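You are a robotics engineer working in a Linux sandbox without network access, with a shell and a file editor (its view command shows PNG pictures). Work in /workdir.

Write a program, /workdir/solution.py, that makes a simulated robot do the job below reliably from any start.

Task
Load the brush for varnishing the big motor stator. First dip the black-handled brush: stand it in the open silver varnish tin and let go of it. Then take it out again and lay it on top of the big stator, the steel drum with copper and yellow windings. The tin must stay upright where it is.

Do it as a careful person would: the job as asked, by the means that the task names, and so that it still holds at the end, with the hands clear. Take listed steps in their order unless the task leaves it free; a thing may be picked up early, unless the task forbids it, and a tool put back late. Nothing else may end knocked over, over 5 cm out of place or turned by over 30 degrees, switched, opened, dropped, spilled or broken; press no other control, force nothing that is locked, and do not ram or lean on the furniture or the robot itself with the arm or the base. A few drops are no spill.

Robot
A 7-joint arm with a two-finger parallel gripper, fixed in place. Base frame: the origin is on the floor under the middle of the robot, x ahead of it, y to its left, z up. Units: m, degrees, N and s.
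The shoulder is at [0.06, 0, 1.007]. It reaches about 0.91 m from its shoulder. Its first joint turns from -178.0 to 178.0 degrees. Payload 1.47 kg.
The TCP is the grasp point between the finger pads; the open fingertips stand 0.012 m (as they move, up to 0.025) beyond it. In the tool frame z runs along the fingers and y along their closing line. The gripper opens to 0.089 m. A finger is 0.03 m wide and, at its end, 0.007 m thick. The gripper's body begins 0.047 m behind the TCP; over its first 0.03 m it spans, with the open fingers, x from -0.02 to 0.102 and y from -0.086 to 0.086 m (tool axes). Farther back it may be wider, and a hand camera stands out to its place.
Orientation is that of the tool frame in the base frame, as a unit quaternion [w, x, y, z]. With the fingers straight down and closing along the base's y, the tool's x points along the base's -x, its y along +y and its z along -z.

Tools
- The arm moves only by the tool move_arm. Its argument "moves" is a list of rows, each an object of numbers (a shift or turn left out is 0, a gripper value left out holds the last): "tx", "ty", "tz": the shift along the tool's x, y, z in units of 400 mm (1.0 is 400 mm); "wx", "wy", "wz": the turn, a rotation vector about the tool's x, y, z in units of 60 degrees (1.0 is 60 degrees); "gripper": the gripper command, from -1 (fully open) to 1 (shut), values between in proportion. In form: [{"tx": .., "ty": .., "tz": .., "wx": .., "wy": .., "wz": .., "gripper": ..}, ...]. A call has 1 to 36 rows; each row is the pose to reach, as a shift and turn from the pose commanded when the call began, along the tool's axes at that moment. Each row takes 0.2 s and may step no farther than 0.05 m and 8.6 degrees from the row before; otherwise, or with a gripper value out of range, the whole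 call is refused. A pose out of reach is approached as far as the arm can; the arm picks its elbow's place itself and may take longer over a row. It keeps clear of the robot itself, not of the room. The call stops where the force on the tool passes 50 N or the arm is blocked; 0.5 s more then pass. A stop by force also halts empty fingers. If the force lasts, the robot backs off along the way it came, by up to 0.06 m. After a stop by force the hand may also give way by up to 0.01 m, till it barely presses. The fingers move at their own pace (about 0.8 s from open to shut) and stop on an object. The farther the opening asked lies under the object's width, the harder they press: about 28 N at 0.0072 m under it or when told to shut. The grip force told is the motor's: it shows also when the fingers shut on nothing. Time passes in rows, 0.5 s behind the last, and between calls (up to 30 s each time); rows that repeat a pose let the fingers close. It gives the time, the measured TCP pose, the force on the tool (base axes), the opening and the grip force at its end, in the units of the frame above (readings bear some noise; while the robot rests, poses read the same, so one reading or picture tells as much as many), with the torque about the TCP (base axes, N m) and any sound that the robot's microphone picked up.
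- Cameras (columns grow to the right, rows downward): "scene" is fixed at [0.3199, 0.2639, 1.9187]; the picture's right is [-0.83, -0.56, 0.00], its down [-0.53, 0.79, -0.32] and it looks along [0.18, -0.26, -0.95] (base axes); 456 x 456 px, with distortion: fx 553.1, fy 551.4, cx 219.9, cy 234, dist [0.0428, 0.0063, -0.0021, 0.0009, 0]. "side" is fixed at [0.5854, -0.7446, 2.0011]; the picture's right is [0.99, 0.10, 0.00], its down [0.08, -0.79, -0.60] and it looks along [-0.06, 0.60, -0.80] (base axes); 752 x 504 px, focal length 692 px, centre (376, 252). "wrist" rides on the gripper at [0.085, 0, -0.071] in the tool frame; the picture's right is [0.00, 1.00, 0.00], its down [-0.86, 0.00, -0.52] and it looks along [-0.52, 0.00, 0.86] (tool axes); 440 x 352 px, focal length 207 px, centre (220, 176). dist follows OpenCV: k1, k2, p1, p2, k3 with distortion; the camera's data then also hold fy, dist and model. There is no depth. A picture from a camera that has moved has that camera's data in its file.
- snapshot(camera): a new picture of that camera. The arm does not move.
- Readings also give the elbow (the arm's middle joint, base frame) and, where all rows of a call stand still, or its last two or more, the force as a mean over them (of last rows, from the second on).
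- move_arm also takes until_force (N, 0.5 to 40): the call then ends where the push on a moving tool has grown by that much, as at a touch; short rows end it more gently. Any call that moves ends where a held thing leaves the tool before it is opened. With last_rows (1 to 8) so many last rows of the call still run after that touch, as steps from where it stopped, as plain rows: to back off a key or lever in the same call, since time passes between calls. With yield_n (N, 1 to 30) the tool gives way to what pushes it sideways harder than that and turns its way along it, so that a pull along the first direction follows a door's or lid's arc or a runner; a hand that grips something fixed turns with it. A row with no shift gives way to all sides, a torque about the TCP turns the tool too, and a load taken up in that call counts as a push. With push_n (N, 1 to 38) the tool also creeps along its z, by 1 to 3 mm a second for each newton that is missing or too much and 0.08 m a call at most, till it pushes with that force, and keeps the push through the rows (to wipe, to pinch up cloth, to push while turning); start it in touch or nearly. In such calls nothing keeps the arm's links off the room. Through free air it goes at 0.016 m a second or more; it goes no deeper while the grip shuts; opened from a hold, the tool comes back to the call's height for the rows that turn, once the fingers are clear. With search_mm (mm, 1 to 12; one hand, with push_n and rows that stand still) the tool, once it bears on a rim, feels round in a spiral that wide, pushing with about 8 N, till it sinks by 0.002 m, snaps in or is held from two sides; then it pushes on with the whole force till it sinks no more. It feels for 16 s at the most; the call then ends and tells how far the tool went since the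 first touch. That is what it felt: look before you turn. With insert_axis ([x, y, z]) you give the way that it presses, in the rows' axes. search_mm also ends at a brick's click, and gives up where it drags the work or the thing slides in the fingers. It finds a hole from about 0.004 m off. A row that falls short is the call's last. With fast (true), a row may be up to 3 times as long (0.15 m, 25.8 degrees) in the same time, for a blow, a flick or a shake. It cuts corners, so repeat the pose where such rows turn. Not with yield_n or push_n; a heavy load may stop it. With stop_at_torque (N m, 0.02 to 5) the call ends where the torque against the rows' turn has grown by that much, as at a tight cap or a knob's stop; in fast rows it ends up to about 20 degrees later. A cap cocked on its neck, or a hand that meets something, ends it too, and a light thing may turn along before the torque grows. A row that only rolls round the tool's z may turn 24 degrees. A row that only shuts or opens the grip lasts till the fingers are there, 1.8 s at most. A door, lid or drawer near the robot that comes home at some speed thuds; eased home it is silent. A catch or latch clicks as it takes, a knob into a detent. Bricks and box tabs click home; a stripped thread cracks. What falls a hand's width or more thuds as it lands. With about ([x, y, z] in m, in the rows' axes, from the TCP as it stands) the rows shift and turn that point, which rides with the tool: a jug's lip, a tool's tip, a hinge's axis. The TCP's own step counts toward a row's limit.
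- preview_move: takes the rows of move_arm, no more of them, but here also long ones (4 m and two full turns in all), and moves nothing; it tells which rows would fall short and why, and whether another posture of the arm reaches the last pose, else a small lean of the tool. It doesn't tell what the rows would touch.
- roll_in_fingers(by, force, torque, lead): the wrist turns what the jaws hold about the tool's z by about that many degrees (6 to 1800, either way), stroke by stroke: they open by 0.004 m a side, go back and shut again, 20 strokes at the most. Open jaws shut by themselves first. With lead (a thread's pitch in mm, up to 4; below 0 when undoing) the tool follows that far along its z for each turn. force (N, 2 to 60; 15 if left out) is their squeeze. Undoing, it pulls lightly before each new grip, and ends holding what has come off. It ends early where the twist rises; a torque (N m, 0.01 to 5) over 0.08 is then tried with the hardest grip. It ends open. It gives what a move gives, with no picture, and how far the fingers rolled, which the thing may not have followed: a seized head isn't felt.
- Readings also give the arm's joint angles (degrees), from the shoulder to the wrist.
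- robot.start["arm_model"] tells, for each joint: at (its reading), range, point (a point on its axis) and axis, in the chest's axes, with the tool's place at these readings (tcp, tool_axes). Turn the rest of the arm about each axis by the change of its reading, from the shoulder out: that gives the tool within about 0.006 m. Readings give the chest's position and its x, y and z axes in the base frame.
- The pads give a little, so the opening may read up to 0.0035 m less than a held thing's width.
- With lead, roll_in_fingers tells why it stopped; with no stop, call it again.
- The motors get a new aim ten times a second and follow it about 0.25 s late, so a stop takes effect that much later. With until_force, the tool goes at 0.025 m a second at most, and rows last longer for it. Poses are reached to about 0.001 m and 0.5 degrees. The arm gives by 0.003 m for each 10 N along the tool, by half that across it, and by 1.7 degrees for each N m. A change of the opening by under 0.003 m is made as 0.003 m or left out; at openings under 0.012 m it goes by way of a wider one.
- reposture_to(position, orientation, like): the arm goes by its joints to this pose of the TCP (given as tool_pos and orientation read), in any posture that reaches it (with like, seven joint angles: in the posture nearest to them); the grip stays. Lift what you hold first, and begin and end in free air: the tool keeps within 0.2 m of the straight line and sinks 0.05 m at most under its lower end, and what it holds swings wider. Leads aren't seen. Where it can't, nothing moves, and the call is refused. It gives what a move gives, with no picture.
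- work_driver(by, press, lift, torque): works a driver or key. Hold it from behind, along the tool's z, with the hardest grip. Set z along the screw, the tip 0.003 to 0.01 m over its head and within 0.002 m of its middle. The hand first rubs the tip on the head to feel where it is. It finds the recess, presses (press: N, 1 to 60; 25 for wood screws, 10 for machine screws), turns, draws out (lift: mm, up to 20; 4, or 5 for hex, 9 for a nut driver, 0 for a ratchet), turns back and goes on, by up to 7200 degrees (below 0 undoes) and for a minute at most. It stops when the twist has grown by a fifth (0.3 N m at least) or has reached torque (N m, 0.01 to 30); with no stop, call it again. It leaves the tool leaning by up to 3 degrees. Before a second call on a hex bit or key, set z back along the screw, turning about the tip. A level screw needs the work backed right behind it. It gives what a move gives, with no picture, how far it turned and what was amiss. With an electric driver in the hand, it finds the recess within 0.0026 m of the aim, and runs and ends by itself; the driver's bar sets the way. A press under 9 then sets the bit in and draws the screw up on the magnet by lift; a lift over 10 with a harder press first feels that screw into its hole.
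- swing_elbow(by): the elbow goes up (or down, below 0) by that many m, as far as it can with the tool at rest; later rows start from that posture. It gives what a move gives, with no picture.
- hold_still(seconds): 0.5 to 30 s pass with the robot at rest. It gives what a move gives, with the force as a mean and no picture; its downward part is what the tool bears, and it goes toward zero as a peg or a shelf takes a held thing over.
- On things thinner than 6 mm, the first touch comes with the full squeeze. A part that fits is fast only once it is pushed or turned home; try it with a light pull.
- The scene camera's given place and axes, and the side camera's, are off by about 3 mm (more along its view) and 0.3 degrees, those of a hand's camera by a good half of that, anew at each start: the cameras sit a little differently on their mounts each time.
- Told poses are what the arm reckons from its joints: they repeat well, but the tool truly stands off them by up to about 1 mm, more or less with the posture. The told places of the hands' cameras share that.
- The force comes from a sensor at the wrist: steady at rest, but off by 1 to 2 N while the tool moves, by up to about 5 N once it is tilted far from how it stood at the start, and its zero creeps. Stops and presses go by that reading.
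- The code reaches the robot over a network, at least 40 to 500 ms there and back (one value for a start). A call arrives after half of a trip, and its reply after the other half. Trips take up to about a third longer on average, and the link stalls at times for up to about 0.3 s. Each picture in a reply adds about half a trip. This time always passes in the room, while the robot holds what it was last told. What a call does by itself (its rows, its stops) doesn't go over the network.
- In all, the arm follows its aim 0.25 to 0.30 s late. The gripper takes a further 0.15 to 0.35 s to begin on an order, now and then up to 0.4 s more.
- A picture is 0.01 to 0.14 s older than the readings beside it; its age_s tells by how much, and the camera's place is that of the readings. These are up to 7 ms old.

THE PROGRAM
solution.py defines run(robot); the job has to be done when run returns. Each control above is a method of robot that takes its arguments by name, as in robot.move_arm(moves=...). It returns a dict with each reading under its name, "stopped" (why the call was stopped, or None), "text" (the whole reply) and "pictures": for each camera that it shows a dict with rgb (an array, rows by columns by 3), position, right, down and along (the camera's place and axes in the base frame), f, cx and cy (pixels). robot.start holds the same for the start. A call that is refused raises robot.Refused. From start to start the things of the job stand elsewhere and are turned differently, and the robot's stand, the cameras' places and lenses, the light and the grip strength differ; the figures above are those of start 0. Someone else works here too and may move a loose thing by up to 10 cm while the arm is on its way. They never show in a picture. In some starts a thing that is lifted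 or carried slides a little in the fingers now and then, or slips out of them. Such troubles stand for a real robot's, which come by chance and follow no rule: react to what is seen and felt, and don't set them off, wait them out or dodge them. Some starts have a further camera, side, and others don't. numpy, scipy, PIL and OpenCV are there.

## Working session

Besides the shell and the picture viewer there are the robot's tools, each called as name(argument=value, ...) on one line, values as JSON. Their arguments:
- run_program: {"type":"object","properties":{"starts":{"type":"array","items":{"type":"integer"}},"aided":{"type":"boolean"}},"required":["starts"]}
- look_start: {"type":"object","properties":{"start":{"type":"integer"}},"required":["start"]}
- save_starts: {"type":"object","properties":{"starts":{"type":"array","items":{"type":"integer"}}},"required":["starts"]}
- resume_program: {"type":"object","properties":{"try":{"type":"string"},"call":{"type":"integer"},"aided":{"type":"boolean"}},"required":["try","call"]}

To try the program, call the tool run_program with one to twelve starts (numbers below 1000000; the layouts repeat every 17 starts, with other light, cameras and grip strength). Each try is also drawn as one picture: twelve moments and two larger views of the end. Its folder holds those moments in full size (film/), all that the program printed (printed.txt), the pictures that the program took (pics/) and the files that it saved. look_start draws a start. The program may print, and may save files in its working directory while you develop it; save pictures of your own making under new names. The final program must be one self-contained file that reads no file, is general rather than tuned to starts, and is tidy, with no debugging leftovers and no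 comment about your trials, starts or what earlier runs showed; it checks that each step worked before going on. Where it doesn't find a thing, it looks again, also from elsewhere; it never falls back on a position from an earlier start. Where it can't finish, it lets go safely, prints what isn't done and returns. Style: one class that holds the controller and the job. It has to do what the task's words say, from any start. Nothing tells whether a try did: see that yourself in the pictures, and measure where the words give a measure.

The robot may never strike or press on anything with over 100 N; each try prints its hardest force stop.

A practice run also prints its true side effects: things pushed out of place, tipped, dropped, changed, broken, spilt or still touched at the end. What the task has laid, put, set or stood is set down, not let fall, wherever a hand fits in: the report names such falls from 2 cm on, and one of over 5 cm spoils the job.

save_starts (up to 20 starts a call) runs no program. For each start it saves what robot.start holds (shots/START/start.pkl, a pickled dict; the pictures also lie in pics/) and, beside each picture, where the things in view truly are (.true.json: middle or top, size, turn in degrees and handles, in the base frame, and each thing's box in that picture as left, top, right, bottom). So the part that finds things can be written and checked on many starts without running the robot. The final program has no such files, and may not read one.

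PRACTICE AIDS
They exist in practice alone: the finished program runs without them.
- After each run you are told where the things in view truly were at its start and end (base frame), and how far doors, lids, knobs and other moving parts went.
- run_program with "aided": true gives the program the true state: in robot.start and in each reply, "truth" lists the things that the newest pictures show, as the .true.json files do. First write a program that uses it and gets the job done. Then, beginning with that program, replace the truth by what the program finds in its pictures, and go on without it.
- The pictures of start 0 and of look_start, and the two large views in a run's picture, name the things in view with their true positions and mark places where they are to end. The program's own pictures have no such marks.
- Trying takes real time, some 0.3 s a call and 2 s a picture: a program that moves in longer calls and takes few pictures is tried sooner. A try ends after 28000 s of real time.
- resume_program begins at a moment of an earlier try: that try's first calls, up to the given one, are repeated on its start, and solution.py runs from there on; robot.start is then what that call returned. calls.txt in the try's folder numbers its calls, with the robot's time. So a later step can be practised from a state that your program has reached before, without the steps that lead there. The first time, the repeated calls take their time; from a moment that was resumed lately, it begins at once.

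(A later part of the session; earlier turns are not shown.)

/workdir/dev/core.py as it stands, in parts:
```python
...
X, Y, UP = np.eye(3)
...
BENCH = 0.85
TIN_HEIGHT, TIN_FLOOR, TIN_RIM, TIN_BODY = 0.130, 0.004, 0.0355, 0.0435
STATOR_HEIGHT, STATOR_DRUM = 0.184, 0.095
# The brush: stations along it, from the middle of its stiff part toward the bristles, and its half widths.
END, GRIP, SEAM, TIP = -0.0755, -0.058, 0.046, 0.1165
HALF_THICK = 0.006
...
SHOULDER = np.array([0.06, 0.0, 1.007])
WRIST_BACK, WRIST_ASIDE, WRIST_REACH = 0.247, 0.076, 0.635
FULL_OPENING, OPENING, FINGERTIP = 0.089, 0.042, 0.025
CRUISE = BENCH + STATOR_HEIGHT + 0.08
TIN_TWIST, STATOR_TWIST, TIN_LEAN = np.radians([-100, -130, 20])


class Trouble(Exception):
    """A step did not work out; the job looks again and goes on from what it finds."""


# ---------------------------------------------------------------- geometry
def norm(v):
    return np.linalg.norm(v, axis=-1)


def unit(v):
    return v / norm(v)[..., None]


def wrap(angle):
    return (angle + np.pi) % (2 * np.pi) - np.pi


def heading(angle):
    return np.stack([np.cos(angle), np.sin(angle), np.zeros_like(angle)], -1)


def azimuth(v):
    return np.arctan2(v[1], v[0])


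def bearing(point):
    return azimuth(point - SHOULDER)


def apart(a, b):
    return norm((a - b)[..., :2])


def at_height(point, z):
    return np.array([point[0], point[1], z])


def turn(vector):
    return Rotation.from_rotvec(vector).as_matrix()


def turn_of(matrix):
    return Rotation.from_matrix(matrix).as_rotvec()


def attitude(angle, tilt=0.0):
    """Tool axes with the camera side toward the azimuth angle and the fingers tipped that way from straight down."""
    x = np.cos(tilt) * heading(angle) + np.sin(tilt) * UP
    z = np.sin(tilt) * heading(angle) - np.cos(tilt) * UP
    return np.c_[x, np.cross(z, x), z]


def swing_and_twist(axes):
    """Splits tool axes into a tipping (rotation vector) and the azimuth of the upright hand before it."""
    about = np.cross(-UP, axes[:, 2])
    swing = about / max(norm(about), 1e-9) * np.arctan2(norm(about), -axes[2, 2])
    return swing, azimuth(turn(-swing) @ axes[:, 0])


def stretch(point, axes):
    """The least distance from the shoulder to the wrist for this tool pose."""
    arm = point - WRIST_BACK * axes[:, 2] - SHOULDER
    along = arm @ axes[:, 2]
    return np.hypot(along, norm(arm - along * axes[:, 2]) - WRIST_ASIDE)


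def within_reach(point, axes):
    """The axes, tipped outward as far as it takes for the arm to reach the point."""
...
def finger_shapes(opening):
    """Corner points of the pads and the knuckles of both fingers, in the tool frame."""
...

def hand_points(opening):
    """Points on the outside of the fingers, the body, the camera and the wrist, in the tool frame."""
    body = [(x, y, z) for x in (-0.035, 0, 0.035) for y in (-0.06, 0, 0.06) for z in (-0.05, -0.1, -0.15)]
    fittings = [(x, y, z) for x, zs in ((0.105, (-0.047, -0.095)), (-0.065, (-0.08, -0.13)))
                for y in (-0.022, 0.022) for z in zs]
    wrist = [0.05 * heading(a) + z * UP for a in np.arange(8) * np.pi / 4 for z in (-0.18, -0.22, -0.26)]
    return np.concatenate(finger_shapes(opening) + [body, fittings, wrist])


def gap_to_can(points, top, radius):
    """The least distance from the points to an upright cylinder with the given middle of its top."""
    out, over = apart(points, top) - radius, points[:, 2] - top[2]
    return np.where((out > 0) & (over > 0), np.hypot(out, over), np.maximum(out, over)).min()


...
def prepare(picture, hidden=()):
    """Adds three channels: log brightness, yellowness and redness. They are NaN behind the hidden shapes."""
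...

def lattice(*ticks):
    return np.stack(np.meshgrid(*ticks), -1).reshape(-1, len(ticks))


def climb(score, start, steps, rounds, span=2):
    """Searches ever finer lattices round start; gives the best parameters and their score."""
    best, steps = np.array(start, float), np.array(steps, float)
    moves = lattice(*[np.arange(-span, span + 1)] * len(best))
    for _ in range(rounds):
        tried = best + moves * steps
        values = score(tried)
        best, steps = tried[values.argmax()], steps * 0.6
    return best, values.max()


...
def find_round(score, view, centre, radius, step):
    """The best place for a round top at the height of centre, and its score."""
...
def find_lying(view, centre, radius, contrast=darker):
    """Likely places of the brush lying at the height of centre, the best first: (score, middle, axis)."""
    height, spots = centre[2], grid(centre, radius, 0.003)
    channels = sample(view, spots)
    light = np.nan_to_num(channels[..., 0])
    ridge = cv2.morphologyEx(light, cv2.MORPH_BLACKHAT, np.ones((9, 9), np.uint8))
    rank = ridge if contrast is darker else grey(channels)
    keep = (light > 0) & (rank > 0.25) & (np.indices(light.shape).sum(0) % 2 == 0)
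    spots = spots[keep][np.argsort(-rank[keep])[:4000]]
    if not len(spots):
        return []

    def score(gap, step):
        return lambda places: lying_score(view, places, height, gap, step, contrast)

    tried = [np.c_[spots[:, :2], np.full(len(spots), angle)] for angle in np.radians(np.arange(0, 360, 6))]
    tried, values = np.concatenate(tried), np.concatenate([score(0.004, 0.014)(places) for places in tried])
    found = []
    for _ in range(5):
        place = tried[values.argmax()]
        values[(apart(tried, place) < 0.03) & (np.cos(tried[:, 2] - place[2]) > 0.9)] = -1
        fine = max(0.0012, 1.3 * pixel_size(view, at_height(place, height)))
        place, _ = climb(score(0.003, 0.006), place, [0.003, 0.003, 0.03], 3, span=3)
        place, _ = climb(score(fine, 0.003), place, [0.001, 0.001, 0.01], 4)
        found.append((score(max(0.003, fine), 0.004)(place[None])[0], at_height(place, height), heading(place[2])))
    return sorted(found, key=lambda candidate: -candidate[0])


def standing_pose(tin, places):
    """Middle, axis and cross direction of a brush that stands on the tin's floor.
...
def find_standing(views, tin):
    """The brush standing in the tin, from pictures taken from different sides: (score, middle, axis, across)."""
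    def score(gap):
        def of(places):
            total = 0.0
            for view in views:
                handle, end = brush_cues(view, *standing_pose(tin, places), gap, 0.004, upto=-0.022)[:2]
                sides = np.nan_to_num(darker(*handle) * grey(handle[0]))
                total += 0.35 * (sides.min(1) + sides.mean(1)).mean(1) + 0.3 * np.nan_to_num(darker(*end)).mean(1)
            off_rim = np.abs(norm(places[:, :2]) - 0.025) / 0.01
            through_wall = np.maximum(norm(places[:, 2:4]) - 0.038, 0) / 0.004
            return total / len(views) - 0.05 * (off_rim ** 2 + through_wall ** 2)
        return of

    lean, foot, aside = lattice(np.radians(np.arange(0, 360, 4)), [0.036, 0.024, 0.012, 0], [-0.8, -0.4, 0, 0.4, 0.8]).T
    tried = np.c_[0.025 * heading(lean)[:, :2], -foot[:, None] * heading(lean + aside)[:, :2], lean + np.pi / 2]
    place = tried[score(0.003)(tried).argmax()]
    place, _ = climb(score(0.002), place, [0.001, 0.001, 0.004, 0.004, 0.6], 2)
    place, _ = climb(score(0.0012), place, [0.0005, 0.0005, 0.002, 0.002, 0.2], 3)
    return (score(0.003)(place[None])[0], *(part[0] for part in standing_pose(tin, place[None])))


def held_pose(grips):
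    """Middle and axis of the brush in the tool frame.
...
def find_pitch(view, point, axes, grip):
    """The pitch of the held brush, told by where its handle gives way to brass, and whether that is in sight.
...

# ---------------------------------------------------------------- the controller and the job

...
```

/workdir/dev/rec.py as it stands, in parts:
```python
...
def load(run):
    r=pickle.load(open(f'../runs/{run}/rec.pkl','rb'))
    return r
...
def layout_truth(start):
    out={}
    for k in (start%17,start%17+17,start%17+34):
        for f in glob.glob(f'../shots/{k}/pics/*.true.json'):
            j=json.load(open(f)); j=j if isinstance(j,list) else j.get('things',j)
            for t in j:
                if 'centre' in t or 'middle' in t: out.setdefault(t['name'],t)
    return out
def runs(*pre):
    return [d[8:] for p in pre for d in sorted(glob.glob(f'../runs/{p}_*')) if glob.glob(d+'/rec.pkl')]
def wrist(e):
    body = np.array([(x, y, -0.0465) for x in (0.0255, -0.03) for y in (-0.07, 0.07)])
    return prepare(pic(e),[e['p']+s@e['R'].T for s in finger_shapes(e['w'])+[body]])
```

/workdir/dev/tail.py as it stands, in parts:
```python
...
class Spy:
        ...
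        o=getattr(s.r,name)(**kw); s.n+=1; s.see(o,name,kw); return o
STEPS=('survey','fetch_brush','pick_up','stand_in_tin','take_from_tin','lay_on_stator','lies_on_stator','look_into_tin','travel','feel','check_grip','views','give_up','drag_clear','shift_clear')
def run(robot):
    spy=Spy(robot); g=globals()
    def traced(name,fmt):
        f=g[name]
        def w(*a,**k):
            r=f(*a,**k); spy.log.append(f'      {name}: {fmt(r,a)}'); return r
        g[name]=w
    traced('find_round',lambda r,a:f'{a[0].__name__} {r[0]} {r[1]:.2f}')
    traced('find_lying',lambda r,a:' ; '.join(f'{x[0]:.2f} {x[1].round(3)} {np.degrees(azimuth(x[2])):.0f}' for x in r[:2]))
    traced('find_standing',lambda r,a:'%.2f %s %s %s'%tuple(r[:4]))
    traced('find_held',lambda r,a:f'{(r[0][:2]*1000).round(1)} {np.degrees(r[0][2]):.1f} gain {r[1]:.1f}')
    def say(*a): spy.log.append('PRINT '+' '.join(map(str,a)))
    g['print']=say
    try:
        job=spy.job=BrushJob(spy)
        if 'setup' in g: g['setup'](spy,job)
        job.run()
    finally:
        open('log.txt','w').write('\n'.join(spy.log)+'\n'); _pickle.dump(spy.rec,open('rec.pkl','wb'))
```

```bash
cd /workdir/dev; grep -E "feel|find_lying|pick_up move" ../runs/013_start107/log.txt | cut -c1-150 | head -14; python - <<'EOF'
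from rec import *
for run in runs('012','013')[:12]:
    r=load(run); T=layout_truth(int(run.split('start')[1])); c=np.array(T['large motor stator']['centre']); c[2]=1.034; t=np.array(T['varnish tin']['centre']); t[2]=0.98; line=run
    for e in r:
        if e['name']=='snapshot' and 'wrist' in e['pics'] and e['stack'][:1] in (['lay_on_stator'],['lies_on_stator']):
            p,v=find_round(stator_score,wrist(e),c,0.13,0.006); line+=f" | d{apart(e['p'],c):.2f} z{e['p'][2]:.2f} {v:.2f} {((p-c)[:2]*1000).round()}"
    print(line[:260])
EOF
```

```text
      find_lying: 0.45 [ 0.74  -0.253  0.856] 43 ; 0.14 [0.703 0.104 0.856] -42
      find_lying: 0.17 [0.727 0.106 1.04 ] 143 ; 0.14 [0.688 0.126 1.04 ] 163
      find_lying: 0.09 [0.331 0.156 0.986] -32 ; 0.07 [0.402 0.078 0.986] 138
      find_lying: 0.45 [ 0.738 -0.254  0.856] 43 ; 0.24 [ 0.742 -0.25   0.856] 43
16 fetch_brush/pick_up move_ t 24.7 p [ 0.696 -0.294  0.921] tilt 3 w 0.0416 ez 1.15 j7 103
      find_lying: 0.45 [ 0.738 -0.254  0.856] 43 ; 0.25 [ 0.743 -0.249  0.856] 43
18 fetch_brush/pick_up move_ t 26.3 p [ 0.695 -0.295  0.894] tilt 0 w 0.0416 ez 1.12 j7 104
19 fetch_brush/pick_up/feel move_ t 28.0 p [ 0.696 -0.294  0.869] tilt 0 w 0.0416 ez 1.11 j7 103
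20 fetch_brush/pick_up move_ t 28.9 p [ 0.696 -0.294  0.874] tilt 0 w 0.0416 ez 1.12 j7 103
21 fetch_brush/pick_up move_ t 30.3 p [ 0.696 -0.294  0.874] tilt 0 w 0.02 ez 1.12 j7 103
22 fetch_brush/pick_up move_ t 31.5 p [ 0.695 -0.294  0.904] tilt 2 w 0.02 ez 1.14 j7 103 est [-58.   0.  18.] 0.0
40 stand_in_tin/feel move_ t 55.2 p [0.401 0.127 1.03 ] tilt 70 w 0.02 ez 1.29 j7 139 est [-58.   0.  18.] 0.0 STOP stopped in row 16: the force on th
54 fetch_brush/take_from_tin/feel move_ t 71.6 p [0.398 0.118 1.022] tilt 68 w 0.0416 ez 1.30 j7 140
69 lay_on_stator/feel move_ t 88.5 p [ 0.627 -0.012  1.058] tilt 0 w 0.0192 ez 1.27 j7 122 est [-58.   0.  17.] 0.2 STOP stopped in row 4: the force o
012_start1000 | d0.15 z1.18 0.91 [-1. -2.] | d0.07 z1.12 0.63 [-0. -2.] | d0.06 z1.11 0.31 [-2. -6.] | d0.06 z1.11 0.32 [-2. -6.] | d0.06 z1.08 0.24 [-2. -6.] | d0.00 z1.18 0.74 [-0. -4.]
012_start123456 | d0.15 z1.19 0.53 [-2. -1.] | d0.07 z1.11 0.26 [-3. -6.] | d0.07 z1.11 0.29 [-1. -5.] | d0.07 z1.11 0.28 [-7.  1.] | d0.07 z1.08 0.17 [-3. -6.] | d0.01 z1.18 0.74 [-2. -2.]
012_start2003 | d0.14 z1.19 0.82 [-1. -3.] | d0.06 z1.12 0.39 [-4. -4.] | d0.08 z1.11 0.26 [-5. -2.] | d0.08 z1.11 0.27 [-5. -2.] | d0.07 z1.08 0.17 [-5. -4.] | d0.01 z1.18 0.71 [-2. -4.]
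012_start3017 | d0.14 z1.18 0.88 [-2. -0.] | d0.07 z1.12 0.56 [ 0. -2.] | d0.07 z1.11 0.30 [-0. -3.] | d0.07 z1.11 0.30 [ 1. -6.] | d0.07 z1.08 0.17 [-2. -4.] | d0.01 z1.18 0.74 [-1. -3.]
012_start40021 | d0.20 z1.18 0.79 [-4. -0.] | d0.09 z1.12 0.31 [-1. -4.] | d0.07 z1.11 0.29 [-0. -6.] | d0.07 z1.11 0.28 [ 3. -6.] | d0.07 z1.08 0.13 [-1. -6.] | d0.02 z1.18 0.67 [-0. -3.]
012_start500033 | d0.12 z1.19 0.76 [-7. -0.] | d0.05 z1.12 0.37 [-11.  -0.] | d0.06 z1.11 0.33 [-5. -1.] | d0.06 z1.11 0.33 [-5. -1.] | d0.06 z1.08 0.25 [-6. -1.] | d0.03 z1.18 0.70 [-2.  3.]
012_start777777 | d0.16 z1.18 0.89 [-2. -3.] | d0.07 z1.13 0.75 [-1. -3.] | d0.07 z1.11 0.28 [-7. -7.] | d0.07 z1.11 0.28 [-7. -8.] | d0.07 z1.11 0.29 [-5. -3.] | d0.07 z1.08 0.21 [-3. -4.] | d0.00 z1.18 0.72 [-1. -2.]
012_start98765 | d0.14 z1.20 0.79 [-4.  0.] | d0.06 z1.12 0.44 [-7.  1.] | d0.06 z1.11 0.32 [-6.  1.] | d0.06 z1.11 0.33 [-6.  1.] | d0.06 z1.08 0.22 [-7.  2.] | d0.03 z1.18 0.73 [-2. -1.]
013_start100 | d0.16 z1.20 0.89 [ 1. -2.] | d0.04 z1.12 0.59 [ 4. -9.] | d0.06 z1.10 0.29 [-2. -5.] | d0.06 z1.11 0.32 [-1. -6.] | d0.06 z1.08 0.23 [-4. -3.] | d0.00 z1.18 0.76 [-0. -4.]
013_start101 | d0.15 z1.19 0.60 [ 2. -4.] | d0.07 z1.11 0.30 [ -2. -11.] | d0.07 z1.11 0.29 [-4. -6.] | d0.07 z1.11 0.28 [-4. -7.] | d0.07 z1.08 0.19 [-5. -4.] | d0.01 z1.18 0.72 [-0. -3.]
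013_start102 | d0.18 z1.19 0.88 [-3.  1.] | d0.09 z1.12 0.40 [ 2. -7.] | d0.07 z1.11 0.29 [-3. -2.] | d0.07 z1.11 0.29 [-1. -1.] | d0.07 z1.08 0.17 [-1. -3.] | d0.01 z1.18 0.71 [-2. -1.]
013_start103 | d0.20 z1.19 0.85 [-4. -1.] | d0.10 z1.12 0.47 [-2. -6.] | d0.07 z1.11 0.28 [-7. -3.] | d0.07 z1.11 0.29 [-2. -7.] | d0.07 z1.08 0.21 [-2. -5.] | d0.00 z1.18 0.73 [-0. -4.]
```

```bash
cd /workdir/dev; python - <<'EOF'
s=open('core.py').read()
head=s[:s.index('# ---------------------------------------------------------------- the controller')]
head=head.replace('''END, GRIP, SEAM, TIP = -0.0755, -0.058, 0.046, 0.1165''','''END, GRIP, BALANCE, SEAM, FERRULE, TIP = -0.0755, -0.051, 0.01, 0.046, 0.06, 0.1165''')
head=head.replace('''CRUISE = BENCH + STATOR_HEIGHT + 0.08
TIN_TWIST, STATOR_TWIST, TIN_LEAN = np.radians([-100, -130, 20])


class Trouble(Exception):
    """A step did not work out; the job looks again and goes on from what it finds."""

''','''SKYLINE = BENCH + STATOR_HEIGHT + 0.03
TIN_TWIST, STATOR_TWIST, TIN_LEAN = np.radians([100, 130, 20])

''')
a=head.index('def hand_points('); b=head.index('def gap_to_can(')
head=head[:a]+'''def hand_points(opening):
    """Points of the fingers, the body, the camera and the wrist, in the tool frame."""
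    fingers = [(shape[:, None] + shape).reshape(-1, 3) / 2 for shape in finger_shapes(opening)]
    body = lattice(np.linspace(-0.035, 0.035, 5), np.linspace(-0.06, 0.06, 7), np.linspace(-0.05, -0.17, 5))
    camera = lattice([0.06, 0.085, 0.105], [-0.022, 0, 0.022], [-0.047, -0.095])
    socket = lattice([-0.065], [-0.022, 0, 0.022], [-0.08, -0.13])
    wrist = [0.05 * heading(a) + z * UP for a in np.arange(8) * np.pi / 4 for z in (-0.18, -0.22, -0.26)]
    return np.concatenate(fingers + [body, camera, socket, wrist])


'''+head[b:]
# lattice moves up to the geometry
lat=head[head.index('def lattice('):head.index('def climb(')]
head=head.replace(lat,'').replace('def turn(vector):',lat+'def turn(vector):')
head=head.replace('(score, middle, axis, across)."""','(score, middle, axis)."""').replace('''    return (score(0.003)(place[None])[0], *(part[0] for part in standing_pose(tin, place[None])))''','''    middle, axis, _ = standing_pose(tin, place[None])
    return score(0.003)(place[None])[0], middle[0], axis[0]''')
open('head.py','w').write(head)
EOF
cat > job.py <<'EOF'
# ---------------------------------------------------------------- the controller and the job

class BrushJob:
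    class Trouble(Exception):
        """A step did not work out; the job looks again and goes on from what it finds."""

    def __init__(self, robot):
        self.robot = robot
        self.read(robot.start)
        self.opening = OPENING
        self.fixed_cameras = [name for name in robot.start["pictures"] if name != "wrist"]
        self.tin = self.stator = None   # the middles of their tops
        self.home = None                # middle and axis of the brush where it lay with room round it
        self.last_seen = None           # where the brush last was
        self.grip = None                # how it sits in the fingers, while it is held
        self.good_grip = False          # whether that grip is fit to stand it in the tin
        self.put = None                 # where it has just been set down on purpose
        self.dipped = False

    # ---- moving

    def read(self, reply):
        w, x, y, z = reply["orientation"]
        self.reading, self.point, self.width = reply, np.array(reply["tool_pos"]), reply["gripper_width"]
        self.axes = Rotation.from_quat([x, y, z, w]).as_matrix()

    def send(self, poses, **options):
        """One call of the arm through the poses. Tells whether it ended at a touch that was asked for."""
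        rows = []
        for point, axes in poses:
            shift, spin = self.axes.T @ (point - self.point) / 0.4, np.degrees(turn_of(self.axes.T @ axes)) / 60
            rows.append(dict(zip(("tx", "ty", "tz", "wx", "wy", "wz"), map(float, (*shift, *spin))),
                             gripper=1 - 2 * self.opening / FULL_OPENING))
        self.read(self.robot.move_arm(moves=rows, **options))
        if self.grip is not None:
            self.last_seen = self.brush_at(BALANCE)
            if self.width < 0.004:
                self.grip, self.opening = None, OPENING
                raise self.Trouble("the brush slipped out of the fingers")
        stopped = self.reading["stopped"]
        if stopped and not ("until_force" in options and "as was asked" in stopped):
            raise self.Trouble(stopped)
        return bool(stopped)

    def rows_to(self, point, axes, step, start=None):
        origin, first = start or (self.point, self.axes)
        spin = turn_of(first.T @ axes)
        count = int(max(norm(point - origin) / step, np.degrees(norm(spin)) / 7)) + 1
        return [(origin + (point - origin) * k, first @ turn(spin * k)) for k in np.arange(1, count + 1) / count]

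    def off_by(self, point, axes):
        """How far the tool is from the pose, a turn counting by its arc at 0.1 m."""
        return max(norm(point - self.point), 0.1 * norm(turn_of(self.axes.T @ axes)))

    def move(self, point, axes, step=0.035):
        """A short, straight move that has to arrive."""
        for _ in range(3):
            self.send(self.rows_to(point, axes, step)[:20])
            if self.off_by(point, axes) < 0.002:
                return
        if self.off_by(point, axes) > 0.006:
            raise self.Trouble("the arm fell short of its aim")

    def rise(self, height):
        point = self.point + height * UP
        self.move(point, within_reach(point, self.axes), step=0.02)

    def feel(self, point, axes, force):
        """Goes slowly toward the point and tells whether something was touched on the way."""
        return self.send(self.rows_to(point, axes, 0.01)[:36], until_force=force)

    def set_fingers(self, opening):
        self.opening = opening
        self.send([(self.point, self.axes)])

    def keep_elbow_up(self):
        roll = np.radians(self.reading["joint angles"][6])
        wrist = self.point + self.axes @ [-WRIST_ASIDE * np.cos(roll), WRIST_ASIDE * np.sin(roll), -WRIST_BACK]
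        line = unit(wrist - SHOULDER)
        sideways = unit(np.cross(line, np.array(self.reading["elbow"]) - SHOULDER))
        if sideways @ unit(np.cross(line, UP)) < np.cos(np.radians(22)):
            self.read(self.robot.swing_elbow(by=0.3))

    def route(self, point, axes):
        """Poses from here to the given one, with hand and brush over the skyline and the wrist not wound up."""
        outline = hand_points(self.width)
        if self.grip is not None:
            middle, axis = held_pose(self.grip)
            outline = np.vstack([outline, middle + END * axis, middle + TIP * axis])
        (swing0, twist0), (swing1, twist1) = swing_and_twist(self.axes), swing_and_twist(axes)
        roll = np.radians(self.reading["joint angles"][6])
        twist0, twist1 = wrap(twist0 - bearing(self.point) + roll) - roll, wrap(twist1 - bearing(point))
        sweep = bearing(point) - bearing(self.point)
        radius0, radius1 = apart(self.point, SHOULDER), apart(point, SHOULDER)
        count = int(max(np.hypot(sweep * max(radius0, radius1), radius1 - radius0) / 0.03,
                        np.degrees(abs(twist1 - twist0 + sweep) + norm(swing1 - swing0)) / 6)) + 1
        poses = []
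        for k in np.arange(count + 1) / count:
            angle = bearing(self.point) + k * sweep
            wanted = turn(swing0 + k * (swing1 - swing0)) @ attitude(angle + twist0 + k * (twist1 - twist0))
            here = at_height(SHOULDER + (radius0 + k * (radius1 - radius0)) * heading(angle),
                             self.point[2] + k * (point[2] - self.point[2]))
            for _ in range(3):
                here[2] = max(here[2], SKYLINE - (outline @ within_reach(here, wanted)[2]).min())
            poses.append((here, within_reach(here, wanted)))
        return poses + [(point, within_reach(point, axes))]

    def travel(self, point, axes):
        """A move through free air, in short stretches with the elbow and the grip checked between them."""
        for _ in range(4):
            rows, end, grip = [], (self.point, self.axes), self.grip
            for pose in self.route(point, axes):
                rows += self.rows_to(*pose, 0.04, start=end)
                end = pose
            for first in range(0, len(rows), 9):
                if self.point[2] > BENCH + STATOR_HEIGHT:
                    self.keep_elbow_up()
                self.send(self.rows_to(*rows[first], 0.045) + rows[first + 1:first + 9])
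                if grip is not None and abs(self.check_grip() - grip[2]) > 0.15:
                    break
            else:
                if self.off_by(*end) > 0.002:
                    self.move(*end)
                return
        raise self.Trouble("the brush keeps turning in the fingers")

    def approach(self, point, twist):
        """The azimuth of the hand's camera side over the point; it keeps the tipped hand away from the stator."""
        return bearing(point) - twist * np.sign(wrap(bearing(self.tin) - bearing(self.stator)))

    # ---- looking

    def look(self, camera="wrist"):
        picture = self.robot.snapshot(camera=camera)["pictures"][camera]
        if camera != "wrist":
            return prepare(picture)
        shapes = finger_shapes(self.width) + [lattice([0.0255, -0.03], [-0.07, 0.07], [-0.0465])]
        return prepare(picture, [self.point + shape @ self.axes.T for shape in shapes])

    def look_down_on(self, point, angle):
        radius = np.clip(apart(point, SHOULDER), 0.28, 0.56)
        above = at_height(SHOULDER + radius * heading(bearing(point)), max(point[2] + 0.14, SKYLINE + 0.05))
        self.travel(above, attitude(angle))
        return self.look()

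    def views(self, near=None):
        """Ever more pictures of the bench: from the fixed cameras, then from all with the arm in other places."""
        yield from map(self.look, self.fixed_cameras)
        middle = 0.0 if self.stator is None else bearing(self.stator)
        angles = np.clip(middle + np.radians([-35, 35, 0, -70, 70]), -1.8, 1.8)
        for post in ([] if near is None else [near]) + list(SHOULDER + 0.45 * heading(angles) + 0.05 * UP):
            yield self.look_down_on(post, bearing(post) - TIN_TWIST)
            yield from map(self.look, self.fixed_cameras)

    def search_round(self, name, score, height, least):
        for view in self.views():
            top, value = find_round(score, view, np.array([0.25, 0.0, BENCH + height]), 0.7, 0.005)
            if value > least:
                return top
        raise self.Trouble(f"the {name} is nowhere to be seen")

    def survey(self):
        if self.stator is None:
            self.stator = self.search_round("stator", stator_score, STATOR_HEIGHT, 0.4)
        if self.tin is None:
            self.tin = self.search_round("tin", tin_score, TIN_HEIGHT, 0.28)

    def spot_tin(self, view, beyond=0.0):
        """Takes the tin's place from the picture, if it shows it at least so far from the known one."""
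        top, value = find_round(tin_score, view, self.tin, 0.13, 0.003)
        seen = value > 0.28 and apart(top, self.tin) >= beyond
        self.tin = top if seen else self.tin
        return seen

    def spot_stator(self, view):
        top, value = find_round(stator_score, view, self.stator, 0.13, 0.006)
        self.stator = top if value > 0.35 else self.stator
        return value > 0.35

    def spot_lying(self, view, near=None):
        """Where the brush may lie on the bench, the stator or the tin, the best first: (score, middle, axis)."""
        centre, radius = (self.stator, 0.55) if near is None else (near, 0.15)
        found = [place for place in find_lying(view, at_height(centre, BENCH + HALF_THICK), radius)
                 if apart(place[1], self.stator) > STATOR_DRUM]
        for top, size, contrast in ((self.stator, STATOR_DRUM, differs), (self.tin, TIN_BODY, darker)):
            if apart(centre, top) < size + radius:
                found += [place for place in find_lying(view, top + HALF_THICK * UP, size + 0.02, contrast)
                          if apart(place[1] + BALANCE * place[2], top) < size]
        return sorted((place for place in found if place[0] > 0.25), key=lambda place: -place[0])

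    def spot_standing(self):
        """Middle and axis of the brush if it stands in the tin, seen from two sides, else None."""
        angle, views = self.approach(self.tin, TIN_TWIST), []
        axes = attitude(angle, np.radians(35))
        for aside in (-0.06, 0.06):
            self.travel(self.tin - 0.09 * heading(angle) + aside * axes[:, 1] + 0.13 * UP, axes)
            views.append(self.look())
            self.spot_tin(views[-1])
        value, middle, axis = find_standing(views, self.tin)
        return (middle, axis) if value > 0.4 else None

    def lies_on_stator(self):
        for twist in (STATOR_TWIST, STATOR_TWIST / 2):
            view = self.look_down_on(self.stator, self.approach(self.stator, twist))
            self.spot_stator(view)
            if any(value > 0.35 and apart(middle, self.stator) < 0.045
                   for value, middle, _ in find_lying(view, self.stator + HALF_THICK * UP, 0.06, differs)):
                return True
        return False

    # ---- holding the brush

    def brush_at(self, station):
        middle, axis = held_pose(self.grip)
        return self.point + self.axes @ (middle + station * axis)

    def hold_pose(self, station, place, angle, slope):
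        """The tool pose that has a station of the held brush at the place.

        The handle points toward the azimuth angle and rises by slope.
        """
        middle, axis = held_pose(self.grip)
        axes = attitude(angle, slope - self.grip[2])
        return place - axes @ (middle + station * axis), axes

    def check_grip(self):
        """Looks how far the brush has turned between the fingers; gives its pitch."""
        x, z, pitch = self.grip
        if self.good_grip and abs(pitch) < np.radians(33):
            seen, in_sight = find_pitch(self.look(), self.point, self.axes, self.grip)
            if in_sight and abs(seen - pitch) > np.radians(2.5):
                pitch = seen
            elif not in_sight and pitch > seen + np.radians(1.5):
                pitch = seen - np.radians(2)
            self.grip = np.array([x, z, pitch])
        return pitch

    def close_on(self, middle, axis):
        """Shuts the fingers on the brush at the given pose and checks that it stays put between them."""
        self.set_fingers(0.0)
        width = self.width
        self.set_fingers(0.0)
        if not 0.008 < self.width < 0.03 or abs(self.width - width) > 0.0006:
            self.set_fingers(OPENING)
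            raise self.Trouble("the fingers got no firm hold of the brush")
        station, axis = self.axes.T @ (middle + GRIP * axis - self.point), self.axes.T @ axis
        self.grip = np.array([station[0], station[2], np.arctan2(axis[2], -axis[0])])
        self.good_grip = abs(station[0]) < 0.02 and abs(self.grip[2]) < 2
        self.put = None

    def let_go(self, place):
        self.grip, self.put = None, place
        self.set_fingers(OPENING)

    def has_room(self, point, axes):
        outline = point + hand_points(OPENING) @ axes.T
        return min(gap_to_can(outline, self.stator, STATOR_DRUM), gap_to_can(outline, self.tin, TIN_BODY)) > 0.008

    def pinch_pose(self, middle, axis):
        """The most upright tool pose that pinches the lying brush within reach and clear of stator and tin.

        Where the usual grip at the end of the handle has no room, the hand is turned round or takes the ferrule.
        """
        tilts = np.radians(sorted(lattice(np.arange(-33, 34, 3), np.arange(-15, 16, 3)), key=lambda t: np.abs(t) @ [1, 2]))
        for station, facing in ((GRIP, -1), (GRIP, 1), (FERRULE, -1), (FERRULE, 1)):
            for pitch, roll in tilts:
                axes = turn(axis * roll) @ attitude(azimuth(facing * axis), pitch)
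                point = middle + station * axis - axes @ [-0.025 * pitch, 0, FINGERTIP - 0.005]
                if stretch(point, axes) < WRIST_REACH + 0.005 and (middle[2] > BENCH + 0.05 or self.has_room(point, axes)):
                    return point, axes
        return None

    def hover_over(self, middle, axis):
        """Comes down over the lying brush, looking at it afresh on the way. Gives its pose and that of the pinch."""
        pinch, close = self.pinch_pose(middle, axis), False
        for _ in range(8):
            if pinch is None:
                break
            point, axes = pinch
            if close:
                self.move(point + 0.045 * UP, within_reach(point + 0.045 * UP, axes))
            else:
                self.travel(point + 0.14 * UP, axes)
            found = self.spot_lying(self.look(), middle)
            if found:
                _, middle, axis = found[0]
                self.last_seen, pinch = middle, self.pinch_pose(middle, axis)
            elif not close:
                break
            steady = bool(found and pinch) and norm(pinch[0] - point) < 0.015 and norm(turn_of(pinch[1].T @ axes)) < 0.2
            if steady and close:
                return middle, axis, *pinch
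            close = steady
        return None

    def pick_up(self, middle, axis, point, axes):
        """Lowers the fingertips astride the lying brush until they touch what it lies on, and lifts it."""
        self.move(point + 0.02 * UP, axes)
        self.feel(point - 0.007 * UP, axes, 3)
        if self.point[2] > point[2] + 0.014:
            raise self.Trouble("the fingers met something beside the brush")
        self.move(at_height(point, max(self.point[2] + 0.0015, point[2] - 0.002)), axes)
        self.close_on(middle, axis)
        if self.home is None and self.good_grip and middle[2] < BENCH + 0.05:
            self.home = middle, axis
        self.rise(0.03)

    def take_from_tin(self, middle, axis):
        """Grips the handle that sticks out of the tin: across it if it leans the right way, else from behind."""
        station, y = middle + (GRIP - 0.005) * axis, unit(np.cross(-axis, UP))
        if abs(wrap(azimuth(-axis) - self.approach(self.tin, TIN_TWIST))) < np.radians(35):
            axes = np.c_[-axis, y, np.cross(-axis, y)]
        else:
            axes = min((np.c_[np.cross(side, axis), side, axis] for side in (y, -y)),
                       key=lambda a: abs(wrap(swing_and_twist(a)[1] - bearing(self.tin))))
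        point, back = station - 0.015 * axes[:, 2], -axes[:, 2]
        self.travel(point + 0.06 * back, axes)
        self.move(point + 0.04 * back, axes)
        try:
            if self.feel(point, axes, 3) and norm(point - self.point) > 0.004:
                raise self.Trouble("the fingers met something on their way to the handle")
            self.close_on(middle, axis)
        except self.Trouble:
            self.move(point + 0.06 * back, axes)
            raise

    def draw_out(self):
        """If the brush reaches into the tin, draws it out through the middle of the mouth."""
        tip = self.brush_at(TIP)
        if apart(tip, self.tin) < TIN_BODY + 0.01 and tip[2] < self.tin[2]:
            self.move(self.point + self.tin + 0.02 * UP - tip, self.axes, step=0.015)

    def lay(self, place, angle, start):
        """Lowers the brush level from the height start until it bears at the place; its handle points to angle."""
        slope = np.pi * (abs(self.grip[2]) > 2)

        def over(height):
            point, axes = self.hold_pose(BALANCE, place + height * UP, angle + slope, slope)
            return point, within_reach(point, axes)

        self.travel(*over(start))
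        self.move(*over(start))
        if not self.feel(*over(-0.012), 2):
            raise self.Trouble("nothing was felt under the brush")
        early = self.brush_at(BALANCE)[2] - place[2]
        if early > 0.02:
            self.grip = self.grip + [0, 0, np.arcsin(min(early / (TIP - GRIP), 1.0))] * (1 - slope / np.pi)
            self.rise(0.02)
            raise self.Trouble("the brush hangs lower than it should")
        self.rise(0.001)

    # ---- the steps

    def fetch_brush(self):
        """Finds the brush, wherever it is, and takes hold of it."""
        if self.last_seen is not None and apart(self.last_seen, self.tin) < 0.2:
            standing = self.spot_standing()
            if standing is not None:
                self.dipped = self.dipped or self.put == "tin"
                return self.take_from_tin(*standing)
        self.put, tried = None, []
        for view in self.views(self.last_seen):
            for _, middle, axis in self.spot_lying(view):
                if all(norm(middle - other) > 0.03 for other in tried):
                    tried.append(middle)
                    found = self.hover_over(middle, axis)
                    if found is not None:
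                        return self.pick_up(*found)
        raise self.Trouble("the brush is nowhere to be seen within reach")

    def stand_in_tin(self):
        """Slides the brush aslant into the tin until its bristles touch the floor, and lets go."""
        if not self.spot_tin(self.look_down_on(self.tin, self.approach(self.tin, TIN_TWIST))):
            self.tin = None
            raise self.Trouble("the tin is not where it was seen")
        angle, floor = self.approach(self.tin, TIN_TWIST), TIN_HEIGHT - TIN_FLOOR

        def tip_at(depth):
            place = self.tin - depth * UP - 0.026 * (depth + 0.02) / (floor + 0.02) * heading(angle)
            return self.hold_pose(TIP, place, angle, np.pi / 2 - TIN_LEAN)

        def check_tin():
            if any(self.spot_tin(self.look(camera), beyond=0.02) for camera in self.fixed_cameras):
                raise self.Trouble("the tin has been moved")

        self.travel(*tip_at(-0.02))
        self.keep_elbow_up()
        self.move(*tip_at(-0.02))
        check_tin()
        touched = self.feel(*tip_at(floor + 0.013), 2)
        self.rise(0.001)
        check_tin()
        if not touched or self.brush_at(TIP)[2] > BENCH + 0.035:
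            self.good_grip = False
            raise self.Trouble("the bristles did not find the tin's floor")
        self.let_go("tin")
        self.move(self.point - 0.06 * self.axes[:, 2], self.axes)

    def lay_on_stator(self):
        """Lays the brush across the bore, so that handle and bristles rest on the windings."""
        angle = self.approach(self.stator, STATOR_TWIST if abs(self.grip[2]) < 2 else STATOR_TWIST - np.pi)
        if not self.spot_stator(self.look_down_on(self.stator, self.approach(self.stator, STATOR_TWIST))):
            self.stator = None
            raise self.Trouble("the stator is not where it was seen")
        self.lay(self.stator + HALF_THICK * UP, angle, 0.03)
        self.let_go("stator")
        self.rise(0.04)

    def put_back(self):
        """Lays the brush on a free part of the bench."""
        middle, axis = self.home or self.free_place()
        self.lay(middle + BALANCE * axis, azimuth(-axis), SKYLINE - middle[2])
        self.let_go("bench")
        self.rise(0.04)

    def free_place(self):
        """Middle and axis for the brush on the bare strip of bench between the stator and the tin."""
        line = unit(at_height(self.tin - self.stator, 0.0))
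        middle = (self.stator + STATOR_DRUM * line + self.tin - TIN_BODY * line) / 2
        axis = np.cross(line, UP)
        return at_height(middle, BENCH + HALF_THICK), axis * np.sign(axis @ (SHOULDER - middle))

    def step(self):
        """Does what is due next; tells whether the job is done."""
        self.survey()
        if self.put == "stator" and self.lies_on_stator():
            return True
        if self.grip is None:
            self.fetch_brush()
        self.draw_out()
        if self.dipped and abs(np.sin(self.grip[2])) < np.sin(np.radians(42)):
            self.lay_on_stator()
        elif self.good_grip or np.radians(42) < self.grip[2] < 2:
            self.stand_in_tin()
        else:
            self.put_back()
        return False

    def give_up(self):
        """Sets the brush down if it is held, lifts the hand clear and says what is left undone."""
        try:
            if self.grip is not None:
                self.draw_out()
                self.put_back()
            self.rise(max(SKYLINE + 0.05 - self.point[2], 0.0))
        except (self.Trouble, self.robot.Refused) as trouble:
            print(f"Could not clear up: {trouble}.")
        print("Not done: the brush was not " + ("" if self.dipped else "stood in the tin, nor ") + "laid on the stator.")

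    def run(self):
        for _ in range(14):
            try:
                if self.step():
                    print("Done: the brush was stood in the tin and now lies on the stator.")
                    return
            except (self.Trouble, self.robot.Refused) as trouble:
                print(f"Trying again: {trouble}.")
        self.give_up()


def run(robot):
    BrushJob(robot).run()
EOF
python - <<'EOF'
s=open('/workdir/dev/tail.py').read()
s=s.replace("'%.2f %s %s %s'%tuple(r[:4])","'%.2f %s %s'%tuple(r[:3])")
s=s.replace("""    traced('find_held',lambda r,a:f'{(r[0][:2]*1000).round(1)} {np.degrees(r[0][2]):.1f} gain {r[1]:.1f}')""","""    traced('find_pitch',lambda r,a:f'{np.degrees(r[0]):.1f} {r[1]}')""")
s=s.replace("'look_into_tin','travel','feel','check_grip','views','give_up','drag_clear','shift_clear'","'spot_standing','hover_over','draw_out','put_back','travel','feel','check_grip','views','give_up'")
open('/workdir/dev/tail.py','w').write(s)
EOF
cat > build.sh <<'EOF'
cd /workdir/dev; cat head.py job.py > core.py; cat core.py tail.py $1 > ../solution.py; python -c "import ast;ast.parse(open('../solution.py').read())"
EOF
bash build.sh
```

```text
(no output)
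```

```bash
cd /workdir/dev; cat > inj0.py <<'EOF'

def setup(spy,job):
    import os
    spy.log.append('CWD '+os.getcwd()+' '+str(os.listdir('.')))
EOF
bash build.sh inj0.py
```

```text
(no output)
```

run_program(starts=[106,117,111,115], aided=true)

```text
start 106: the program ran to its end; ended at 99 s after 70 calls; force stops 0; side effects: none; picture: runs/014_start106/film.png
truly, at the start (base frame, m): varnish brush middle [0.678, 0.319, 0.856], turned -176.0 degrees; large motor stator middle [0.442, 0.504, 0.944], turned 7.0 degrees; varnish brush bristles middle [0.585, 0.313, 0.856], turned to 0.2 degrees (shut -40.0, open 40.0); varnish tin middle [0.171, 0.337, 0.915], turned 91.0 degrees
truly, at the end (base frame, m): varnish brush middle [0.448, 0.489, 1.04], turned 103.0 degrees; large motor stator middle [0.443, 0.505, 0.944], turned 7.0 degrees; varnish brush bristles middle [0.427, 0.581, 1.04], turned to 0.2 degrees (shut -40.0, open 40.0); cardboard sheet middle [0.442, 0.536, 0.852], turned -7.0 degrees; varnish tin middle [0.171, 0.337, 0.915], turned 91.0 degrees
truly, parts that move: varnish brush bristles turns from -40 (shut) to 40 (open) degrees: 0.2 at the start, -0.9 to 0.3 on the way, 0.2 at the end; combination pliers handle turns from 0 (shut) to 32 (open) degrees: -0 at the start, -0 to -0 on the way, -0 at the end; small red pliers handle turns from 0 (shut) to 32 (open) degrees: 0 at the start, 0 to 0 on the way, 0 at the end; small steel pliers handle turns from 0 (shut) to 32 (open) degrees: -0 at the start, -0 to -0 on the way, -0 at the end; diagonal pliers handle turns from 0 (shut) to 32 (open) degrees: 0 at the start, 0 to 0 on the way, 0 at the end; lighter button slides from 0 (shut) to 4 (open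) mm: -0 at the start, -0 to -0 on the way, -0 at the end

start 117: the program ran to its end; ended at 94 s after 67 calls; force stops 0; side effects: none; picture: runs/014_start117/film.png
truly, at the start (base frame, m): varnish brush middle [0.611, -0.296, 0.856], turned 127.0 degrees; large motor stator middle [0.599, -0.027, 0.944], turned -38.0 degrees; wire lacing hook middle [0.305, 0.245, 0.855], turned -149.0 degrees; varnish tin middle [0.495, 0.276, 0.915], turned -44.0 degrees; small screwdriver middle [0.242, 0.256, 0.86], turned -133.0 degrees; wooden tamping stick middle [0.235, 0.294, 0.861], turned -127.0 degrees
truly, at the end (base frame, m): varnish brush middle [0.588, -0.035, 1.04], turned 46.0 degrees; large motor stator middle [0.599, -0.027, 0.944], turned -38.0 degrees; varnish brush bristles middle [0.653, 0.033, 1.04], turned to 0.2 degrees (shut -40.0, open 40.0); cardboard sheet middle [0.621, -0.005, 0.852], turned -52.0 degrees; blue wire offcut middle [0.747, -0.129, 0.855], turned -169.0 degrees; blue wire offcut middle [0.731, -0.155, 0.853], turned 174.0 degrees; blue wire offcut middle [0.739, -0.181, 0.851], turned 137.0 degrees; varnish tin middle [0.495, 0.276, 0.915], turned -44.0 degrees; small red pliers handle middle [0.847, -0.135, 0.855], turned to 0.0 degrees (shut 0.0, open 32.0); small red pliers middle [0.86, -0.126, 0.855], turned 101.0 degrees; steel pin punch middle [0.816, 0.167, 0.855], turned 38.0 degrees; wooden stirring stick middle [0.865, 0.121, 0.854], turned 28.0 degrees
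truly, parts that move: varnish brush bristles turns from -40 (shut) to 40 (open) degrees: 0.2 at the start, -1.2 to 0.3 on the way, 0.2 at the end; small red pliers handle turns from 0 (shut) to 32 (open) degrees: 0 at the start, 0 to 0 on the way, 0 at the end; combination pliers handle turns from 0 (shut) to 32 (open) degrees: -0 at the start, -0 to -0 on the way, -0 at the end; small steel pliers handle turns from 0 (shut) to 32 (open) degrees: -0 at the start, -0 to -0 on the way, -0 at the end; lighter button slides from 0 (shut) to 4 (open) mm: -0 at the start, -0 to -0 on the way, -0 at the end

start 111: the program ran to its end; ended at 85 s after 64 calls; force stops 0; side effects: none; picture: runs/014_start111/film.png
truly, at the start (base frame, m): varnish brush middle [0.54, -0.075, 0.856], turned 108.0 degrees; varnish tin top [0.327, 0.221, 0.854], turned 66.0 degrees; large motor stator middle [0.599, 0.115, 0.944], turned -38.0 degrees; varnish brush bristles middle [0.512, 0.014, 0.857], turned to -0.3 degrees (shut -40.0, open 40.0); varnish tin middle [0.327, 0.221, 0.915], turned 66.0 degrees
truly, at the end (base frame, m): varnish brush middle [0.593, 0.1, 1.04], turned 62.0 degrees; large motor stator middle [0.599, 0.115, 0.944], turned -38.0 degrees; varnish brush bristles middle [0.636, 0.183, 1.04], turned to 0.2 degrees (shut -40.0, open 40.0); cardboard sheet middle [0.621, 0.137, 0.852], turned -52.0 degrees; blue wire offcut middle [0.747, 0.012, 0.855], turned -169.0 degrees; blue wire offcut middle [0.731, -0.014, 0.853], turned 175.0 degrees; blue wire offcut middle [0.739, -0.04, 0.851], turned 137.0 degrees; varnish tin middle [0.327, 0.221, 0.915], turned 66.0 degrees; small red pliers handle middle [0.847, 0.007,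 0.855], turned to 0.0 degrees (shut 0.0, open 32.0); small red pliers middle [0.86, 0.016, 0.855], turned 101.0 degrees; steel pin punch middle [0.816, 0.308, 0.855], turned 38.0 degrees; wooden stirring stick middle [0.865, 0.263, 0.854], turned 28.0 degrees
truly, parts that move: varnish brush bristles turns from -40 (shut) to 40 (open) degrees: -0.3 at the start, -2.8 to 0.3 on the way, 0.2 at the end; combination pliers handle turns from 0 (shut) to 32 (open) degrees: -0 at the start, -0 to -0 on the way, -0 at the end; small red pliers handle turns from 0 (shut) to 32 (open) degrees: 0 at the start, 0 to 0 on the way, 0 at the end; diagonal pliers handle turns from 0 (shut) to 32 (open) degrees: 0 at the start, 0 to 0 on the way, 0 at the end; lighter button slides from 0 (shut) to 4 (open) mm: -0 at the start, -0 to -0 on the way, -0 at the end

start 115: the program ran to its end; ended at 95 s after 65 calls; force stops 0; side effects: none; picture: runs/014_start115/film.png
truly, at the start (base frame, m): varnish brush middle [0.507, -0.13, 0.856], turned -52.0 degrees; large motor stator middle [0.599, 0.044, 0.944], turned -38.0 degrees; varnish tin middle [0.351, 0.162, 0.915], turned -134.0 degrees; wire lacing hook middle [0.305, 0.315, 0.855], turned -149.0 degrees; fibre slot drift middle [0.355, 0.369, 0.853], turned 2.0 degrees; small screwdriver middle [0.242, 0.327, 0.86], turned -133.0 degrees; wooden tamping stick middle [0.235, 0.365, 0.861], turned -127.0 degrees; lighter button middle [0.185, 0.361, 0.855], slid to -0.0 (shut 0.0, open 0.004); gas lighter middle [0.206, 0.392, 0.855], turned -133.0 degrees; cardboard sheet middle [0.621, 0.066, 0.852], turned -52.0 degrees
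truly, at the end (base frame, m): varnish brush middle [0.592, 0.031, 1.04], turned 55.0 degrees; large motor stator middle [0.599, 0.044, 0.944], turned -38.0 degrees; varnish brush bristles middle [0.647, 0.108, 1.04], turned to 0.2 degrees (shut -40.0, open 40.0); cardboard sheet middle [0.621, 0.066, 0.852], turned -52.0 degrees; blue wire offcut middle [0.747, -0.059, 0.855], turned -169.0 degrees; blue wire offcut middle [0.731, -0.084, 0.853], turned 174.0 degrees; blue wire offcut middle [0.739, -0.111, 0.851], turned 137.0 degrees; varnish tin middle [0.351, 0.162, 0.915], turned -134.0 degrees; small red pliers handle middle [0.847, -0.064, 0.855], turned to 0.0 degrees (shut 0.0, open 32.0); small red pliers middle [0.86, -0.055, 0.855], turned 101.0 degrees; steel pin punch middle [0.816, 0.237, 0.855], turned 38.0 degrees; wooden stirring stick middle [0.865, 0.192, 0.854], turned 28.0 degrees
truly, parts that move: lighter button slides from 0 (shut) to 4 (open) mm: -0 at the start, -0 to -0 on the way, -0 at the end; varnish brush bristles turns from -40 (shut) to 40 (open) degrees: 0.2 at the start, -1.1 to 0.3 on the way, 0.2 at the end; small red pliers handle turns from 0 (shut) to 32 (open) degrees: 0 at the start, 0 to 0 on the way, 0 at the end; combination pliers handle turns from 0 (shut) to 32 (open) degrees: -0 at the start, -0 to -0 on the way, -0 at the end; diagonal pliers handle turns from 0 (shut) to 32 (open) degrees: 0 at the start, 0 to 0 on the way, 0 at the end
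```

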